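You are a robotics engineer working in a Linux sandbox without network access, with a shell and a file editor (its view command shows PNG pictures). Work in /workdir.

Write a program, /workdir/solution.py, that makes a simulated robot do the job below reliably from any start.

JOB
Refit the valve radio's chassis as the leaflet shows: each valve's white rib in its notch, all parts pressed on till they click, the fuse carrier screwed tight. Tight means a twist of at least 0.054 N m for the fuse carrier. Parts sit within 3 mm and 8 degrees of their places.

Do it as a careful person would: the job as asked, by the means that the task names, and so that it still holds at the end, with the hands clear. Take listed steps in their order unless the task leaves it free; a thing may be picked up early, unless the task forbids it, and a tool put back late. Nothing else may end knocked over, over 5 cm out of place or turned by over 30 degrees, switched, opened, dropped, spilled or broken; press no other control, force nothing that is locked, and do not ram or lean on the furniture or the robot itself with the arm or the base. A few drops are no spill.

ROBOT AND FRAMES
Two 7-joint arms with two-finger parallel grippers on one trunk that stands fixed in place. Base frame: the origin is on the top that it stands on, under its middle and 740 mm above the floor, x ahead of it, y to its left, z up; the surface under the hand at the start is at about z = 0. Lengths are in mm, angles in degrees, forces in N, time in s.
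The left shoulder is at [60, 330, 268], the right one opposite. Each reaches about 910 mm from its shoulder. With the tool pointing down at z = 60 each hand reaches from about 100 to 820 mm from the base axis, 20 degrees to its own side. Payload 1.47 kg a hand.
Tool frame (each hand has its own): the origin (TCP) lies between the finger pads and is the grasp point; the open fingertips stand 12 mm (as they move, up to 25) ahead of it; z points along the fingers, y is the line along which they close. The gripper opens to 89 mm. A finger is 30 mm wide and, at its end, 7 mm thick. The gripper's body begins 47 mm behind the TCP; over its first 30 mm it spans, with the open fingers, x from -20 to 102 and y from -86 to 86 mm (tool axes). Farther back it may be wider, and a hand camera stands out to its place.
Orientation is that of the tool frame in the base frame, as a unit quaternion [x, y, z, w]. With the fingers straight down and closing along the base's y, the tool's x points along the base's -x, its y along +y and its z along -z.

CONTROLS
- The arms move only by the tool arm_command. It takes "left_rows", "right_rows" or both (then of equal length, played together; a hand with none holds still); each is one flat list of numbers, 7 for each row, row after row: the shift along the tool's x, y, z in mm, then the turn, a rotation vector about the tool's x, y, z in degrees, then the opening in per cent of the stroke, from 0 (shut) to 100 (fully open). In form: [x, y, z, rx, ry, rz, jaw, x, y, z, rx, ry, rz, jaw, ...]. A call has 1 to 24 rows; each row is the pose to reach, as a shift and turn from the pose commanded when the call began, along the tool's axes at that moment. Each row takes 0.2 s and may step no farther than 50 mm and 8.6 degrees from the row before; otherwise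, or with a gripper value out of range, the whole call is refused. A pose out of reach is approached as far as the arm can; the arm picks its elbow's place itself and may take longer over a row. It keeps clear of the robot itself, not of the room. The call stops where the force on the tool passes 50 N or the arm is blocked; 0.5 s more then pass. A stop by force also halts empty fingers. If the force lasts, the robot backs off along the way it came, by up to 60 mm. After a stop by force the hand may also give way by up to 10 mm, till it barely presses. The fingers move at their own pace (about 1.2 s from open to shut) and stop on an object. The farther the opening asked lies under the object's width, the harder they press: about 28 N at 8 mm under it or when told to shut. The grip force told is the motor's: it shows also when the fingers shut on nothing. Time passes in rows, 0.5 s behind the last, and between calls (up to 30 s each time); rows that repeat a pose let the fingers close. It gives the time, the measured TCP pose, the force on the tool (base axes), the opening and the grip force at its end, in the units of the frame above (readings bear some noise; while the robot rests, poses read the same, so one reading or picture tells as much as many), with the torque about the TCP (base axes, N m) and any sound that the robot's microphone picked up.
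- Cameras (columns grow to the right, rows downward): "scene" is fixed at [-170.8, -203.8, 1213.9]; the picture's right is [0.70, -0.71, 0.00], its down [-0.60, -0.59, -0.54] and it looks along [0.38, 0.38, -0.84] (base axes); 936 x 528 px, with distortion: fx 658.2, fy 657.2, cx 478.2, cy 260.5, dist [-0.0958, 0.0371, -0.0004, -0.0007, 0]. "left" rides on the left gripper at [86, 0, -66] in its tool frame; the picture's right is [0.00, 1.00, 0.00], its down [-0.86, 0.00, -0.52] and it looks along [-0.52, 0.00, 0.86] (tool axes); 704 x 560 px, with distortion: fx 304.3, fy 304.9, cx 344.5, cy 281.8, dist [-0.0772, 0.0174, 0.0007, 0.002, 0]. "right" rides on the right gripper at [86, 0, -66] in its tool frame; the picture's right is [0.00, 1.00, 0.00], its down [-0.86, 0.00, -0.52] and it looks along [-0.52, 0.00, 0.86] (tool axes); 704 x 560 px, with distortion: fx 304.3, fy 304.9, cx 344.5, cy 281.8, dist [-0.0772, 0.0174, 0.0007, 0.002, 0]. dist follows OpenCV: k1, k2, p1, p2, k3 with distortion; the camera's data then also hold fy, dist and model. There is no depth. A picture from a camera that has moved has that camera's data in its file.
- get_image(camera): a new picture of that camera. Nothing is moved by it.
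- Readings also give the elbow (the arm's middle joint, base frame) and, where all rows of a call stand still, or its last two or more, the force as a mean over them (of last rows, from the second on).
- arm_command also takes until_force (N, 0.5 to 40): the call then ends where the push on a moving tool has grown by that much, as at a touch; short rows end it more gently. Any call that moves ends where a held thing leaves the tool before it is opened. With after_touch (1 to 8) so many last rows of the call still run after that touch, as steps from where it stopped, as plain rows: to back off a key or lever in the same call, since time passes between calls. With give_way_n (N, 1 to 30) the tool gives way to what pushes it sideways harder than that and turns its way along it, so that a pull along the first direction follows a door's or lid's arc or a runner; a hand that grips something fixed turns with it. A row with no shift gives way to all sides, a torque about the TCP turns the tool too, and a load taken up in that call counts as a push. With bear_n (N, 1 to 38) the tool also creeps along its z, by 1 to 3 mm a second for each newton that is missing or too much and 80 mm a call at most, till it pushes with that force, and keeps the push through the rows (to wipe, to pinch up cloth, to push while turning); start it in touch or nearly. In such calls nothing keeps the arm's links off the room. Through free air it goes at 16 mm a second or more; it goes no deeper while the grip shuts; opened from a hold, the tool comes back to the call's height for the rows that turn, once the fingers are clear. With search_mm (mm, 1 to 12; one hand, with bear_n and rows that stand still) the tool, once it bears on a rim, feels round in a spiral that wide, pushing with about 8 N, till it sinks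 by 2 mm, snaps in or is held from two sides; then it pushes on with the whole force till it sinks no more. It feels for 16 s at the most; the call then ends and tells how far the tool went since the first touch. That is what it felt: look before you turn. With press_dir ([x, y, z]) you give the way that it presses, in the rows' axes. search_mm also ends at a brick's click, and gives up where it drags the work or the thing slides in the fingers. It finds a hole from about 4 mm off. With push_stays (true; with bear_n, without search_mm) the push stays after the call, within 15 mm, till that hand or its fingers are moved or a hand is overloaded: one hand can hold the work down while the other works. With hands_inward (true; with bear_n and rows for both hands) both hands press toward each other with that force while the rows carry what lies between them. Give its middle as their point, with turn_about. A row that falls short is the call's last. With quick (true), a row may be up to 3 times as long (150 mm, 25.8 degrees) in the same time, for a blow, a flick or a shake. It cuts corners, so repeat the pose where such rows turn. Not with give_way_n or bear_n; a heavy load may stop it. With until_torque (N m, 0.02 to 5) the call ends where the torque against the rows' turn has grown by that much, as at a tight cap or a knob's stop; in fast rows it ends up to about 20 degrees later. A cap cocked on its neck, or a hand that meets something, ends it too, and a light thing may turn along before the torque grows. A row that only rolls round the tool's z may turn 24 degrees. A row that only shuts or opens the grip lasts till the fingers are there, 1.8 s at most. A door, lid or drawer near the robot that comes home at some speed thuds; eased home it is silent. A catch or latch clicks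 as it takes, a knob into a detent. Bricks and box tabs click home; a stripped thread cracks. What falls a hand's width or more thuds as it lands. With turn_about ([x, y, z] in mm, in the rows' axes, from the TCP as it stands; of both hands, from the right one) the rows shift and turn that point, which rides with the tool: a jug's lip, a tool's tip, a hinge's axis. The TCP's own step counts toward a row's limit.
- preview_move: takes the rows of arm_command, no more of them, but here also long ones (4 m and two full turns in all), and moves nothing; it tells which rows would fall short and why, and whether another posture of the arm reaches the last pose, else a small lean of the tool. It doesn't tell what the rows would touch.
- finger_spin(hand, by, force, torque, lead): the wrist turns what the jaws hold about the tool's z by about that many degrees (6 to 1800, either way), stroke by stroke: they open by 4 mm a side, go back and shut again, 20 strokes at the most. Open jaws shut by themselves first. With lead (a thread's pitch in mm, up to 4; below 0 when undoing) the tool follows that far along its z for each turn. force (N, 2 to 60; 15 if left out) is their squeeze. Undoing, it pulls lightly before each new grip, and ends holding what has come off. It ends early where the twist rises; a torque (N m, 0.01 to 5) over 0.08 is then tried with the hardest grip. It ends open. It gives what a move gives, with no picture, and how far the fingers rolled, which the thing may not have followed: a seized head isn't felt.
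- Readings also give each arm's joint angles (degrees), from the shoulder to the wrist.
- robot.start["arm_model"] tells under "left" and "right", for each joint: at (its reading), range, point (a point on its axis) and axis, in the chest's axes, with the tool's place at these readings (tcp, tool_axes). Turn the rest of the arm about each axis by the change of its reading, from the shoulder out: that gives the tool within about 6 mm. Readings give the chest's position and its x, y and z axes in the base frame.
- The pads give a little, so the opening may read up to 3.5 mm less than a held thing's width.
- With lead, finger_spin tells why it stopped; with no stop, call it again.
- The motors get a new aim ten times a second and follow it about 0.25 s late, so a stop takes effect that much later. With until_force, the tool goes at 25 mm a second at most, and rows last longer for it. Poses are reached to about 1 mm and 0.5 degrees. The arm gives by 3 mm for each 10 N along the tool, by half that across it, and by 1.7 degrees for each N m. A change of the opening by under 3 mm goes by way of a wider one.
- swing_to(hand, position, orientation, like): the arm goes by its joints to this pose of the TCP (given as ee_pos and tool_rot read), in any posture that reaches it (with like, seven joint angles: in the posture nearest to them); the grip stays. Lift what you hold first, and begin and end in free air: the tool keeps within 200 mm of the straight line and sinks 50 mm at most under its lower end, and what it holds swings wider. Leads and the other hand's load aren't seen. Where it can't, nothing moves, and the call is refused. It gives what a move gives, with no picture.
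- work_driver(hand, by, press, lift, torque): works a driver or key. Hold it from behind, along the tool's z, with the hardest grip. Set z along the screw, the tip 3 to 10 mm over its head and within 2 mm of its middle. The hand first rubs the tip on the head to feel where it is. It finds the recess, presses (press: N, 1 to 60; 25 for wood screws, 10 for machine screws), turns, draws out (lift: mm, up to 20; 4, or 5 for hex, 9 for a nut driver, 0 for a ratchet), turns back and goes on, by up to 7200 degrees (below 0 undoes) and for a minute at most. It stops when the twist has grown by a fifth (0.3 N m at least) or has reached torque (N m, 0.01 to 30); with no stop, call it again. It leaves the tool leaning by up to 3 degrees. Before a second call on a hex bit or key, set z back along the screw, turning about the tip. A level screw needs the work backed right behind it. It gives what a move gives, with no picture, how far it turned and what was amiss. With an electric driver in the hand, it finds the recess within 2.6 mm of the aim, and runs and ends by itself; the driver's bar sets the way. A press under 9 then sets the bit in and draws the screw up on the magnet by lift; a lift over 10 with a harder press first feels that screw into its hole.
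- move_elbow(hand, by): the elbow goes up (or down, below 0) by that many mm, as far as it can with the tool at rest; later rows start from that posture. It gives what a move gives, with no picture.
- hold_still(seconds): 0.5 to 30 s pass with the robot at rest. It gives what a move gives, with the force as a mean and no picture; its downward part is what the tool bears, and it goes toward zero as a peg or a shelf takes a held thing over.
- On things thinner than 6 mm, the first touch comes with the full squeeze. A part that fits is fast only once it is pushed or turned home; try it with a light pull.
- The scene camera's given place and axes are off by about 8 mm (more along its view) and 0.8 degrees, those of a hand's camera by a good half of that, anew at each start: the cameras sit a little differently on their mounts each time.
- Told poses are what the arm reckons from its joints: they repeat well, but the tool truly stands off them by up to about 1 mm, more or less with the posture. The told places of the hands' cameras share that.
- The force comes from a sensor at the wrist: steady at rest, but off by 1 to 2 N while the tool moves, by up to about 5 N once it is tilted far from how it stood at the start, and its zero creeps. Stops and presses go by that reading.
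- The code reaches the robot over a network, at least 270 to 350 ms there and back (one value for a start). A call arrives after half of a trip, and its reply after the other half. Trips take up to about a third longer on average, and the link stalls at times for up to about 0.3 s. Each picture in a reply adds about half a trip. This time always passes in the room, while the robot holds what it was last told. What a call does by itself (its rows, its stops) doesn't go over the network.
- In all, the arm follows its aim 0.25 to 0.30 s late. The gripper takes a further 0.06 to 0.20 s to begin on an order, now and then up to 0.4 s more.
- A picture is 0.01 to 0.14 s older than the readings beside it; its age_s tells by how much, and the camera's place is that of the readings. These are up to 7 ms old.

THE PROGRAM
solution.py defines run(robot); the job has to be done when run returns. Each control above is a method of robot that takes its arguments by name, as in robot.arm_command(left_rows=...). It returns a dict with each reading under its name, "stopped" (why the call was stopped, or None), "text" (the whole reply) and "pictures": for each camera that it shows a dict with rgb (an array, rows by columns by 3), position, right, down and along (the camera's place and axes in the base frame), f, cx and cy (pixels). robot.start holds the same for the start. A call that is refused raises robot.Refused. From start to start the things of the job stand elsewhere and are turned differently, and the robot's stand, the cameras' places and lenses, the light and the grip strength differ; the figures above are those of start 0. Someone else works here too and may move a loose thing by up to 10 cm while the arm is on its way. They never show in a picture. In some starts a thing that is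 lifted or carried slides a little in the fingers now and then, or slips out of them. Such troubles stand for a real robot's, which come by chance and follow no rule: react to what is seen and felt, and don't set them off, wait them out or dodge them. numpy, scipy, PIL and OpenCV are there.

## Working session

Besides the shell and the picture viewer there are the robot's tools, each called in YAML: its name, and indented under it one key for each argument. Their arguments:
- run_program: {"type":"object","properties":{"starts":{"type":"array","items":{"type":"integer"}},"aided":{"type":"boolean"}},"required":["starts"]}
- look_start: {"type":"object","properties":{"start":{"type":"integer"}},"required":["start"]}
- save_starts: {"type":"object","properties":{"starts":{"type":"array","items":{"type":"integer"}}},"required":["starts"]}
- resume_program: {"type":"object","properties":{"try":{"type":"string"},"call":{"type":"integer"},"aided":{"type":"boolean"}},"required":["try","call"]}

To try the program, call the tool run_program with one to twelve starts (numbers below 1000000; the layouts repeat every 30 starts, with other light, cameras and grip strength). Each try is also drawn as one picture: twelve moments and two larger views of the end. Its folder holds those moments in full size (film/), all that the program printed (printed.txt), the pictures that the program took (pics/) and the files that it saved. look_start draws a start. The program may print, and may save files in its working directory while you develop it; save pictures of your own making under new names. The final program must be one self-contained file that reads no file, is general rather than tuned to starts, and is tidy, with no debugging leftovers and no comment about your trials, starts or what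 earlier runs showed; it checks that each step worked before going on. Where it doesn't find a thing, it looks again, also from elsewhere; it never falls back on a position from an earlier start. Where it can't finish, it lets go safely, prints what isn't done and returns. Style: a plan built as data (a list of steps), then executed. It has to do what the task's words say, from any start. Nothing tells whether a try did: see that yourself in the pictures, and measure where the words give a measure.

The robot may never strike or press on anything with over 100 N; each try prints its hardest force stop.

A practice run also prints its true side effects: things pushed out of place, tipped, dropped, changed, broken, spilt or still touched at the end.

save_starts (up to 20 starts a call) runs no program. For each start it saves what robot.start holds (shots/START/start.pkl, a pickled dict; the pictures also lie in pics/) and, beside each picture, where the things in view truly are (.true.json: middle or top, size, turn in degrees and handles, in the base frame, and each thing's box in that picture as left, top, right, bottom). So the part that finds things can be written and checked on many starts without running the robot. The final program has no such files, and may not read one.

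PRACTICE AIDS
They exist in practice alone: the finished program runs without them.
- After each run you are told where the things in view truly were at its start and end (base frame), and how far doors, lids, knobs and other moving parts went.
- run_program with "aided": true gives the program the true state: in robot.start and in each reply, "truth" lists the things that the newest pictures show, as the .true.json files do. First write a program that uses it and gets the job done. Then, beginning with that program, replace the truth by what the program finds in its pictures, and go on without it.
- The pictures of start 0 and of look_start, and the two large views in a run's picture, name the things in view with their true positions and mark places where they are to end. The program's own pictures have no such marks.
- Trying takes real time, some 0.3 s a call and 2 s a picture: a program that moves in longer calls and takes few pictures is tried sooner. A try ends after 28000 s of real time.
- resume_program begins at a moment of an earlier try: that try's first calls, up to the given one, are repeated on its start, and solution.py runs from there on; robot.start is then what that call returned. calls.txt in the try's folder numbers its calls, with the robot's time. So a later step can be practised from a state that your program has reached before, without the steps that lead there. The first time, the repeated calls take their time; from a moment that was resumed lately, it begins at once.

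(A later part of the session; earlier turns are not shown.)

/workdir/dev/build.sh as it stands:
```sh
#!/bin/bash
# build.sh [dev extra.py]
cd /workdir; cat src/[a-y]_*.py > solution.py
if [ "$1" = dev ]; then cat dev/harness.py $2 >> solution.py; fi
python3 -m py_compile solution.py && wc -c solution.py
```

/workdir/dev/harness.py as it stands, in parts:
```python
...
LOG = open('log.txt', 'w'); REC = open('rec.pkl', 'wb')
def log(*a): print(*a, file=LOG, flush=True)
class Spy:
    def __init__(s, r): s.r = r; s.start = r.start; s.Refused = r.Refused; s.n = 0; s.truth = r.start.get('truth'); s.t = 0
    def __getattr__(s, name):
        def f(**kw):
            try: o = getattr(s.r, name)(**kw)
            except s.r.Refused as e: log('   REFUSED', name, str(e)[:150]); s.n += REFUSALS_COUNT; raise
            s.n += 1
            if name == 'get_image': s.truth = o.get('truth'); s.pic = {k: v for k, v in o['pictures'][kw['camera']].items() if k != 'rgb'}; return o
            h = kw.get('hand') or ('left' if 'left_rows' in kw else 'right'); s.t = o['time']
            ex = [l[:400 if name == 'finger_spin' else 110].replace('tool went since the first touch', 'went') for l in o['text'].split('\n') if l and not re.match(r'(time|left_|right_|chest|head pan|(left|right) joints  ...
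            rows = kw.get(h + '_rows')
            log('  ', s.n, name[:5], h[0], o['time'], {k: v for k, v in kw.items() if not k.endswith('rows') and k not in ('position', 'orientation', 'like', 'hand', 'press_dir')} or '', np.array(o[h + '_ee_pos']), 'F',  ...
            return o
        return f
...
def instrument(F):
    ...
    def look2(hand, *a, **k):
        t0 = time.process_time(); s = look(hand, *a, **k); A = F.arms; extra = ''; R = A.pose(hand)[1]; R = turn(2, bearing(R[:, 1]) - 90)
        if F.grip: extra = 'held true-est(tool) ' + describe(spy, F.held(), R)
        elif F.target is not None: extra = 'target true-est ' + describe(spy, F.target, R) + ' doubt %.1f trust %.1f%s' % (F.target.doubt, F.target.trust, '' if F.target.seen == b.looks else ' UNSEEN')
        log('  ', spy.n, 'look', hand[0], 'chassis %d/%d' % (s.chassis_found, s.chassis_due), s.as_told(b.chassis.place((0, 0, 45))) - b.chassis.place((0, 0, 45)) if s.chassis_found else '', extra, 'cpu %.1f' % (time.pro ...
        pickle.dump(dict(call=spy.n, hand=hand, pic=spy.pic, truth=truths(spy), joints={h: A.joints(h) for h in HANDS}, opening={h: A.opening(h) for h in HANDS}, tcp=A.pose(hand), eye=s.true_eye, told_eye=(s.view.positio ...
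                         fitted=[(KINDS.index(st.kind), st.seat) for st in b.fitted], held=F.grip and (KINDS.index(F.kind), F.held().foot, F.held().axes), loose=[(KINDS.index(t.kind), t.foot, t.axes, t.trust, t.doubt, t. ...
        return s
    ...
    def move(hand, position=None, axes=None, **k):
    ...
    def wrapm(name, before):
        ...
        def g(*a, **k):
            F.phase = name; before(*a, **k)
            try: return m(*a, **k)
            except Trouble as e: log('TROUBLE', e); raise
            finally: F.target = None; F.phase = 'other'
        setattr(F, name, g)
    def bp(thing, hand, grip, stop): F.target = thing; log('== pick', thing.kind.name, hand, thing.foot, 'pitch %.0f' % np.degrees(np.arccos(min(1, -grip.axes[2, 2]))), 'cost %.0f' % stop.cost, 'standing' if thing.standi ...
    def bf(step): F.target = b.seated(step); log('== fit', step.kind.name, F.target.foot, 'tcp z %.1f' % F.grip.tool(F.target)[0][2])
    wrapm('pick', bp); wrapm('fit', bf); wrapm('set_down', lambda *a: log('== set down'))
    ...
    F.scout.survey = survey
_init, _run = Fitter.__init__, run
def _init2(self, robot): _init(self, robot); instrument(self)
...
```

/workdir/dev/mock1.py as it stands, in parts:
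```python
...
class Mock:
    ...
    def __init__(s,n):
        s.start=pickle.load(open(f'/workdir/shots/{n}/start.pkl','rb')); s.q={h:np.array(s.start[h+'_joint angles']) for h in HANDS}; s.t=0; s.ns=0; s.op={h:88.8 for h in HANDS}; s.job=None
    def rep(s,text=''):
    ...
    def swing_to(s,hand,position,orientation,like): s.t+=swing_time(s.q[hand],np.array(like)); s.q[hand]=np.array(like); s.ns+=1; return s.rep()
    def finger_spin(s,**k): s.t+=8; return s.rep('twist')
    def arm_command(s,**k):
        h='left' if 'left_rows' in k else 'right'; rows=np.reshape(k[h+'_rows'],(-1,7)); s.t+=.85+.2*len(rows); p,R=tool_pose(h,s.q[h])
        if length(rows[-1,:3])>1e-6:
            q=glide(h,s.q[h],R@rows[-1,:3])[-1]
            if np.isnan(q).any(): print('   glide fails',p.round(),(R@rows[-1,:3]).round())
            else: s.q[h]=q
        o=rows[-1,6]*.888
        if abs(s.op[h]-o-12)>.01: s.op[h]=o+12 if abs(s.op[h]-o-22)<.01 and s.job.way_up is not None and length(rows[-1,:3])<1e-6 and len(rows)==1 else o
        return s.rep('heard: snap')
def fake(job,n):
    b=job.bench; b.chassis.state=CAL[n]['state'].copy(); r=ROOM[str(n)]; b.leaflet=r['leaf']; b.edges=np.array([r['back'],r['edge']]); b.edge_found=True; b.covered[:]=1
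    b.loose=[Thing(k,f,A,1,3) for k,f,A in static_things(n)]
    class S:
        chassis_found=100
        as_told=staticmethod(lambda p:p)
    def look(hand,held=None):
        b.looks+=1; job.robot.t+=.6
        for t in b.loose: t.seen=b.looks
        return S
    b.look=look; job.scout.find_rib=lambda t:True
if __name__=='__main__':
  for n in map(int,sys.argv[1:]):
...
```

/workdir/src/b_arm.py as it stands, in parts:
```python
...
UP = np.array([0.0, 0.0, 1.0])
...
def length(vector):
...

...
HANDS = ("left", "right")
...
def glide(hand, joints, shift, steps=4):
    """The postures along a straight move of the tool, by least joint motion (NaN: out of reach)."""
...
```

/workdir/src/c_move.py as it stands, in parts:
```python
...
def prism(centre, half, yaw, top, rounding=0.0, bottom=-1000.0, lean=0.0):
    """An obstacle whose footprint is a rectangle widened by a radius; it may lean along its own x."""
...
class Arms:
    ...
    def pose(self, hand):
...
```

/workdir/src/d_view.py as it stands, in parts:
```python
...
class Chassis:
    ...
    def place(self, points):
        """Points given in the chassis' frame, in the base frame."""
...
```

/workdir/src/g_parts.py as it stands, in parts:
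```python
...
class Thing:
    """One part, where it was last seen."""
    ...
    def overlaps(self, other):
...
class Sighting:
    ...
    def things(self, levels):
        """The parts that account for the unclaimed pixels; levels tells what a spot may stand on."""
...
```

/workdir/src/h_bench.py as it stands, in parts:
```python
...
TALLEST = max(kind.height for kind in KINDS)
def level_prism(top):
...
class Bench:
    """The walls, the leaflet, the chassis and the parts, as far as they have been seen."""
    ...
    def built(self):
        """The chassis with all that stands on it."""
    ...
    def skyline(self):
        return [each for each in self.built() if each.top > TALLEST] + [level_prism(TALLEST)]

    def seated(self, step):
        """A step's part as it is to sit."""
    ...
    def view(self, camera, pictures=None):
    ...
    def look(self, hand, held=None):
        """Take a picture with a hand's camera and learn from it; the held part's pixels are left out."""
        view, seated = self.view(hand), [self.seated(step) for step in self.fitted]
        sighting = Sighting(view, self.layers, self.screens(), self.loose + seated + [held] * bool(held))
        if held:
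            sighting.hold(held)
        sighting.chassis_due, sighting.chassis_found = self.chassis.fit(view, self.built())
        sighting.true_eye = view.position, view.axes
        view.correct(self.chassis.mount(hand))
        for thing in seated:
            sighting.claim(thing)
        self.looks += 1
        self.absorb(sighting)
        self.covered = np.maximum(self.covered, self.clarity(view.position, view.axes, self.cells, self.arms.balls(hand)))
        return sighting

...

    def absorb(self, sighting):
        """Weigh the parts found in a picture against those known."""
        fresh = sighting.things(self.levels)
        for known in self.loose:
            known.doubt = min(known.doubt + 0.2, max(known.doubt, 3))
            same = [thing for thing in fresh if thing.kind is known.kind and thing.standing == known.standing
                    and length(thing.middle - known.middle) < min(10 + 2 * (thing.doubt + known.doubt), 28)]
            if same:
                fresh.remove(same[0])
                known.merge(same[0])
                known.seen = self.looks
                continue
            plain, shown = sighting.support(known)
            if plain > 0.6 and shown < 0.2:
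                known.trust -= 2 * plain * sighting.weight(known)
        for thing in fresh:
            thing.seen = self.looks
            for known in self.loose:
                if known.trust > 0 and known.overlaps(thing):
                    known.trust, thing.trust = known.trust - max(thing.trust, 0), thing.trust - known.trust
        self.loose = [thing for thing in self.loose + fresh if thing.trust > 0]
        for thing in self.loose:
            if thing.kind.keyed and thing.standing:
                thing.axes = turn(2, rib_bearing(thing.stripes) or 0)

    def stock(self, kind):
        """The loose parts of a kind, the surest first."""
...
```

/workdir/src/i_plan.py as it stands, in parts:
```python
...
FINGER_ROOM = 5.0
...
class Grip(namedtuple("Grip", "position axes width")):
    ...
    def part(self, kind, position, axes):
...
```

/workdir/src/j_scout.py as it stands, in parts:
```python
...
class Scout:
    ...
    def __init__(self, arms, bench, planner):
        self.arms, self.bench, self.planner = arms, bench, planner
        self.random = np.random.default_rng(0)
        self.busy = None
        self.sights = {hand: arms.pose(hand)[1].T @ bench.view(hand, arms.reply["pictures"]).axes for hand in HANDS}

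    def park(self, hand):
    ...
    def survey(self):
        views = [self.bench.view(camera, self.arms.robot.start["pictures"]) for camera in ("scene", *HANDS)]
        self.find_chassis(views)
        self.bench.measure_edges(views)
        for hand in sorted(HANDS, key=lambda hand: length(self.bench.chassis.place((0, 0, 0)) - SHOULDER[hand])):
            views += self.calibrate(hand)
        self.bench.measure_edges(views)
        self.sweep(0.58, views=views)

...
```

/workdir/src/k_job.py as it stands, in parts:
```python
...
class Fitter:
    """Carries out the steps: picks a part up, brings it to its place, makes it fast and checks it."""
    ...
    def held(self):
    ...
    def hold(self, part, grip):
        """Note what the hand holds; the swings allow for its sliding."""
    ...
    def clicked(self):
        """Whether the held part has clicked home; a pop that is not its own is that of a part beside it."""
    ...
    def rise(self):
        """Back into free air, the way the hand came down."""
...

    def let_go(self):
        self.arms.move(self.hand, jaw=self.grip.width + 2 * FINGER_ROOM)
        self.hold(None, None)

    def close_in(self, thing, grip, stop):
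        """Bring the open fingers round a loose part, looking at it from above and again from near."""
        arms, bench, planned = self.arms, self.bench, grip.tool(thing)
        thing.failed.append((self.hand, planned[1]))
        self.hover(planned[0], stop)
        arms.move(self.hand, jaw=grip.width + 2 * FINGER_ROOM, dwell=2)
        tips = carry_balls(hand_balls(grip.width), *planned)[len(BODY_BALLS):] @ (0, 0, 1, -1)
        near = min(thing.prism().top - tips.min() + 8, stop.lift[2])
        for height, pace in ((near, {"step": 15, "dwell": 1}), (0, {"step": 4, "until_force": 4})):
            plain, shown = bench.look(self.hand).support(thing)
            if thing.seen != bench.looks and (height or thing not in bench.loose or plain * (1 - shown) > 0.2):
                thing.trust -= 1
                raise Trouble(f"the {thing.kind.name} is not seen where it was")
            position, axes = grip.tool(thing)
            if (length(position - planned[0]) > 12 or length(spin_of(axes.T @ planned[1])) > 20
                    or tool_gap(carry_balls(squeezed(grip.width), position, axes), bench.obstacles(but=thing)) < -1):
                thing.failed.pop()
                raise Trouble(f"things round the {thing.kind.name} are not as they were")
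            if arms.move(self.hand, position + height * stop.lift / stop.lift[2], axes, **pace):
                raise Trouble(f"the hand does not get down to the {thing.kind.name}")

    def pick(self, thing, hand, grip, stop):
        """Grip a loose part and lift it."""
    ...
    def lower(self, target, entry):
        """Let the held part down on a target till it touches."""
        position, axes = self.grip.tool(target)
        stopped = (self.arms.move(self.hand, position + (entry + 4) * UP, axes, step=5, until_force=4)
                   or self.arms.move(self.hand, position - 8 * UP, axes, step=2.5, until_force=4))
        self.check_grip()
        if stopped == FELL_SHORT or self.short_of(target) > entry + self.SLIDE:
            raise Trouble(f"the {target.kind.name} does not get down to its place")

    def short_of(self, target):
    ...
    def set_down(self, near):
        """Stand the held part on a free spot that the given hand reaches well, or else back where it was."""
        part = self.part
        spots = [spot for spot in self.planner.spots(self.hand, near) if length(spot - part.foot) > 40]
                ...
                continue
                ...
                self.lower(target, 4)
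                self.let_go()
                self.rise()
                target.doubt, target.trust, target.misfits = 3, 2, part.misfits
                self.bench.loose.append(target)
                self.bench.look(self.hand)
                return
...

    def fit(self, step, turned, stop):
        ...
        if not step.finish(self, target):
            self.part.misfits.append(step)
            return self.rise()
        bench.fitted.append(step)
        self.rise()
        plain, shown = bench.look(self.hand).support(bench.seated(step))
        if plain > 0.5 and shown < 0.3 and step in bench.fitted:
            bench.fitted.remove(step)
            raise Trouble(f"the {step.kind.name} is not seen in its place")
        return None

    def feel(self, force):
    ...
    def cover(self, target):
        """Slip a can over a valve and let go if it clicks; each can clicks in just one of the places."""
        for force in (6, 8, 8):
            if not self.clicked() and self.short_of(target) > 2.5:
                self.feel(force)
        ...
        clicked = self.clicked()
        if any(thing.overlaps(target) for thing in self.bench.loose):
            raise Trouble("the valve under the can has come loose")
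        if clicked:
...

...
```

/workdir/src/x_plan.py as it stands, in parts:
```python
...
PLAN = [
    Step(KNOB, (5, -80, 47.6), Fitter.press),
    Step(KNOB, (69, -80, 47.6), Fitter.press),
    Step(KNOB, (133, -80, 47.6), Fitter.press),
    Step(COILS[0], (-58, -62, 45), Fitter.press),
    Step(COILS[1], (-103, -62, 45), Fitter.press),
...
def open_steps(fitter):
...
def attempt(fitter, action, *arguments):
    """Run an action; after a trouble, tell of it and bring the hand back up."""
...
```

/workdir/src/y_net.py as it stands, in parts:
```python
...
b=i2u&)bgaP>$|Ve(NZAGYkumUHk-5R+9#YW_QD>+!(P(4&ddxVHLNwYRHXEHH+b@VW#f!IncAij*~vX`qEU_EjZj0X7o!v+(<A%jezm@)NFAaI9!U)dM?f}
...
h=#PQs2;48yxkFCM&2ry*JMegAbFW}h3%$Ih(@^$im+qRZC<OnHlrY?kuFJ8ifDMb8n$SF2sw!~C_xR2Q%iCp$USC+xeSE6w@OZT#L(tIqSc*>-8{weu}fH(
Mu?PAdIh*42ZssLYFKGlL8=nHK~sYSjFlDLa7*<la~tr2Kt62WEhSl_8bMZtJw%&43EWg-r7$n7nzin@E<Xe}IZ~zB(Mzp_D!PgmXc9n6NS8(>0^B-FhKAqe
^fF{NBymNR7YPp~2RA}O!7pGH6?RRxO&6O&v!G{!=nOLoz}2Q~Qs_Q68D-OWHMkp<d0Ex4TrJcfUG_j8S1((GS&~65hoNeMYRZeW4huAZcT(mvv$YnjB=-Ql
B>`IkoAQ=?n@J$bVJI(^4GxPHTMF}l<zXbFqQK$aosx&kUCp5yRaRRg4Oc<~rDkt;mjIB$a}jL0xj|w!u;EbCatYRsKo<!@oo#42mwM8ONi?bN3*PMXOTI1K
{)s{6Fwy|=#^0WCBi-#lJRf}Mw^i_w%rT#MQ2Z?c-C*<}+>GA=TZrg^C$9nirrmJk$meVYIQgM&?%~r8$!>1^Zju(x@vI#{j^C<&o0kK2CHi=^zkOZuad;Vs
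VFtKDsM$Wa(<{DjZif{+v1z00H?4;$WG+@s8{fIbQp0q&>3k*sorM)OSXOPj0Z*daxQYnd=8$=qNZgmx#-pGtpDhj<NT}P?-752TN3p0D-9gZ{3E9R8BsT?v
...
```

```bash
cd /workdir; cat > dev/ed.py <<'EOF'
def sub(path, old, new, count=1):
    path='/workdir/'+path; s=open(path).read()
    assert s.count(old)>=1, (path, old[:60])
    open(path,'w').write(s.replace(old,new,count))
def between(path, a, b, new):
    path='/workdir/'+path; s=open(path).read(); i=s.index(a); j=s.index(b,i) if b else len(s)
    open(path,'w').write(s[:i]+new+s[j:])
EOF
cd dev; python3 - <<'EOF'
from ed import *
f='src/k_job.py'
between(f,'    def let_go(self):','    def close_in','''    def let_go(self, place):
        """Open the fingers; the part counts as loose in that place till it is known to be fast."""
        self.bench.loose.append(Thing(place.kind, place.foot, place.axes, 3, 2, misfits=self.part.misfits))
        opening = self.grip.width + 2 * FINGER_ROOM
        self.hold(None, None)
        self.arms.move(self.hand, jaw=opening)

''')
sub(f,"position - 8 * UP, axes, step=2.5","position - 18 * UP, axes, step=2.5")
sub(f,'''                self.let_go()
                self.rise()
                target.doubt, target.trust, target.misfits = 3, 2, part.misfits
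                self.bench.loose.append(target)
''','''                self.let_go(target)
                self.rise()
''')
sub(f,'''            self.part.misfits.append(step)
            return self.rise()
        bench.fitted.append(step)
''','''            self.part.misfits.append(step)
            self.rise()
            return
        bench.loose = [thing for thing in bench.loose if not thing.overlaps(target)]
        bench.fitted.append(step)
''')
sub(f,'''is not seen in its place")
        return None
''','''is not seen in its place")
''')
s=open('/workdir/'+f).read().replace("self.let_go()","self.let_go(target)"); open('/workdir/'+f,'w').write(s)
sub(f,'''        for force in (6, 8, 8):
            if not self.clicked() and self.short_of(target) > 2.5:''','''        fitted = len(self.bench.fitted)
        for force in (6, 8, 8):
            if not self.clicked() and self.short_of(target) > 2.5:''')
sub(f,"        if any(thing.overlaps(target) for thing in self.bench.loose):\n","        if len(self.bench.fitted) < fitted:\n")
f='src/h_bench.py'
sub(f,"        return [each for each in self.built() if each.top > TALLEST] + [level_prism(TALLEST)]","""        standing = self.built() + [thing.prism() for thing in self.loose]
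        return [each for each in standing if each.top > TALLEST + 1] + [level_prism(TALLEST)]""")
sub(f,"        self.absorb(sighting)\n","        self.absorb(sighting, seated)\n")
sub(f,'''    def absorb(self, sighting):
        """Weigh the parts found in a picture against those known."""
        fresh = sighting.things(self.levels)
''','''    def absorb(self, sighting, seated):
        """Weigh the parts found in a picture against those known."""
        fresh = [thing for thing in sighting.things(self.levels) if not any(map(thing.overlaps, seated))]
''')
f='src/j_scout.py'
sub(f,'''        self.sights = {hand: arms.pose(hand)[1].T @ bench.view(hand, arms.reply["pictures"]).axes for hand in HANDS}
''','''        self.first_views = {camera: bench.view(camera, arms.reply["pictures"]) for camera in ("scene", *HANDS)}
        self.sights = {hand: arms.pose(hand)[1].T @ self.first_views[hand].axes for hand in HANDS}
''')
sub(f,'''[self.bench.view(camera, self.arms.robot.start["pictures"]) for camera in ("scene", *HANDS)]''',"list(self.first_views.values())")

f='dev/harness.py'
s=open('/workdir/'+f).read()
s=s.replace("KINDS.index(F.kind)","KINDS.index(F.part.kind)").replace("held=F.grip and (","held=F.part and (").replace("if F.grip: extra","if F.part: extra")
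s=s.replace("def bf(step): F.target = b.seated(step)","def bf(step, *a): F.target = b.seated(step)")
s=s.replace("except Trouble as e: log('TROUBLE', e); raise\n            finally","finally")
s=s.replace("class Spy:","_print = print\ndef print(*a, **k):\n    if k: return _print(*a, **k)\n    _print(*a, file=LOG, flush=True)\n    if not str(a[0]).startswith('trouble') or len(SAID) < 12: SAID.append(1); _print(*a)\nSAID = []\nclass Spy:")
s=s.replace("_init, _run = Fitter.__init__, run","""_execute = execute
def execute(fitter):
    for _ in range(3):
        _execute(fitter)
        if not open_steps(fitter): break
        step = open_steps(fitter)[0]; print('GIVEN UP', step.kind.name, step.seat); PLAN.remove(step)
_loosen = Bench.loosen
def _loosen2(self, balls):
    before = list(self.fitted); _loosen(self, balls); print('POP', [s.kind.name for s in before if s not in self.fitted])
Bench.loosen = _loosen2
_init, _run = Fitter.__init__, run""")
open('/workdir/'+f,'w').write(s)

f='dev/mock1.py'
s=open('/workdir/'+f).read()
s=s.replace("def finger_spin(s,**k): s.t+=8; return s.rep('twist')","def finger_spin(s,**k): s.t+=8; return s.rep('rose to the torque')")
i=s.index("        if length(rows[-1,:3])>1e-6:"); j=s.index("def fake(")
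s=s[:i]+'''        stop=None; text=''; d=R@rows[-1,:3]
        if k.get('until_force') and s.job.part and s.floor is not None:
            gap=s.job.held().foot[2]-s.floor
            if gap+d[2]<0: d=d*gap/-d[2]; stop='touch'; text='heard: snap'
        if length(d)>1e-6:
            q=glide(h,s.q[h],d)[-1]
            if np.isnan(q).any(): print('   glide fails',p.round(),d.round())
            else: s.q[h]=q
        o=rows[-1,6]*.888
        if abs(s.op[h]-o-12)>.01: s.op[h]=o+12 if abs(s.op[h]-o-22)<.01 and s.job.way_up is not None and length(rows[-1,:3])<1e-6 and len(rows)==1 else o
        return {**s.rep(text),'stopped':stop}
'''+s[j:]
s=s.replace("        chassis_found=100\n","        chassis_found=chassis_due=100\n        support=staticmethod(lambda t:(1,1))\n")
s=s[:s.index("if __name__")]+'''def trial(n,change=None,plan=None):
    t=time.time(); m=Mock(n); job=m.job=Fitter(m); fake(job,n); log=[]; pick=job.pick; sd=job.set_down; lower=job.lower; m.floor=None
    job.scout.find=lambda kind,count:job.bench.stock(kind)[:count]
    def p2(th,h,g,st): log.append(h[0]+('%d'%round(np.degrees(np.arccos(-g.axes[2,2].clip(-1,1)))) if g.axes[2,2]>-.99 else '')); return pick(th,h,g,st)
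    def s2(near): log.append('<'+job.part.kind.name.split()[-2]+'>'); return sd(near)
    def l2(target,entry): m.floor=target.foot[2]; return lower(target,entry)
    job.pick=p2; job.set_down=s2; job.lower=l2
    if change: change(job)
    execute(job); attempt(job,job.wind_up)
    print(n,len(job.bench.fitted),'cpu %.0f sim %.0f swings %d'%(time.time()-t,m.t,m.ns),' '.join(log),flush=True)
    return job
if __name__=='__main__':
  PATIENCE=5; execute.__globals__['PATIENCE']=5
  for n in map(int,sys.argv[1:]): trial(n)
'''
open('/workdir/'+f,'w').write(s)
EOF
cd /workdir; dev/build.sh dev; cd dev; export OMP_NUM_THREADS=1 OPENBLAS_NUM_THREADS=1; (timeout 570 python3 mock1.py 0 1 2 3 4 5 6 7 8 9 10 11 12 13 14 > /tmp/o1 2>&1 & timeout 570 python3 mock1.py 15 16 17 18 19 20 21 22 23 24 25 26 27 28 29 > /tmp/o2 2>&1; wait); cat /tmp/o1 /tmp/o2
```

```text
165545 solution.py
0 20 cpu 11 sim 634 swings 60 l15 l30 l l45 l l l l l l l l l l l l l l l l
1 20 cpu 13 sim 668 swings 61 l l l l l30 l l l15 l l l l l30 l l53 <red> l l15 l l r30 r
2 20 cpu 11 sim 661 swings 60 r15 r r l15 l l15 l30 <fuse> l l15 l l l l l l15 l l l l l15 l
3 20 cpu 14 sim 678 swings 67 r l15 r l15 l l15 l30 <fuse> l l l l l l l15 l30 l l l l l15 r
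4 20 cpu 12 sim 633 swings 57 l l l l l15 l15 l l l l l15 l15 l30 l30 l l15 l l l l
5 20 cpu 12 sim 665 swings 61 l r15 l15 l15 l15 l15 l15 <fuse> l l l l l l l l l30 l15 l l15 l l
6 20 cpu 12 sim 650 swings 63 r r r15 l15 l15 l l l15 l l r30 r15 r r l l l30 l l l
7 20 cpu 14 sim 689 swings 68 r15 r15 r l l l15 l30 <fuse> r r r r r l l30 l l l l15 l15 l l15
8 20 cpu 9 sim 643 swings 59 l l l15 l30 l l l l l r r r r l l l l l l15 l
9 20 cpu 11 sim 639 swings 63 l l l l l l l l l15 r r r l l l l15 l r15 r15 r
10 20 cpu 21 sim 735 swings 66 l15 l15 l15 <brown> l l15 <black> l30 l l15 l15 <fuse> l l l15 l15 l l l l l15 l l l l l
11 20 cpu 11 sim 630 swings 58 r r r15 l l l15 l l l l15 l r l l l15 l l r r r
12 20 cpu 12 sim 677 swings 61 l15 l15 l l30 l l l l l l l l l l l l l15 l l l <screening> l
13 20 cpu 14 sim 676 swings 65 l l30 l l15 l15 l15 l15 <fuse> l l15 l r15 l15 r30 l l l l l l r15 r
14 20 cpu 11 sim 629 swings 58 l15 l l30 l l l l l l l15 l15 l l l l l l l l15 l
15 20 cpu 12 sim 654 swings 65 l l15 r15 l15 l l l l r r r15 r30 l15 l l l l l r r
16 20 cpu 23 sim 687 swings 66 l l15 r30 r l15 l30 <green> l15 l r r r r r15 r l l l l l l r
17 20 cpu 13 sim 647 swings 61 l l l15 l l l l l l l l r30 l l l l30 l l15 l l
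18 20 cpu 13 sim 641 swings 59 l15 l30 l15 l15 l15 l15 l l l l l l15 l l15 l l l l l15 l
19 20 cpu 13 sim 637 swings 63 l l l30 l l l l l15 l15 l l15 l l15 l l l l15 l l l
20 20 cpu 11 sim 651 swings 65 r15 r r l l15 l l r30 r r r r15 l l l l l r r r
21 20 cpu 27 sim 711 swings 72 r15 r r l30 l30 l30 l l <voltage> l l l l r30 l l30 l45 <red> l15 l l l15 l l
22 20 cpu 13 sim 633 swings 60 r r r l l l l r15 r r r r30 l l l30 l l r30 r15 r15
23 20 cpu 11 sim 669 swings 59 l l15 l l l l30 l15 <fuse> l l l l l15 l l l15 l l l30 l l l
24 20 cpu 14 sim 675 swings 63 l l r l15 l l l r23 <voltage> r r r15 r r l15 l l l l l l l15
25 20 cpu 11 sim 632 swings 60 l l l30 l l15 l30 l l l l l l l l l l l l l l
26 20 cpu 11 sim 645 swings 63 l15 l l l l15 l30 l l l l l l l15 l l l l l l l
27 20 cpu 12 sim 641 swings 69 l l l15 l15 l l l r r15 r r r l l l15 l l15 r r r
28 20 cpu 15 sim 678 swings 68 r r r30 l30 l l l15 <fuse> l l15 r30 r30 r15 r r30 r r l l30 l15 r30 r
29 20 cpu 12 sim 648 swings 64 l l15 r r l30 l l l l15 r15 r r l l l l l l r r
```

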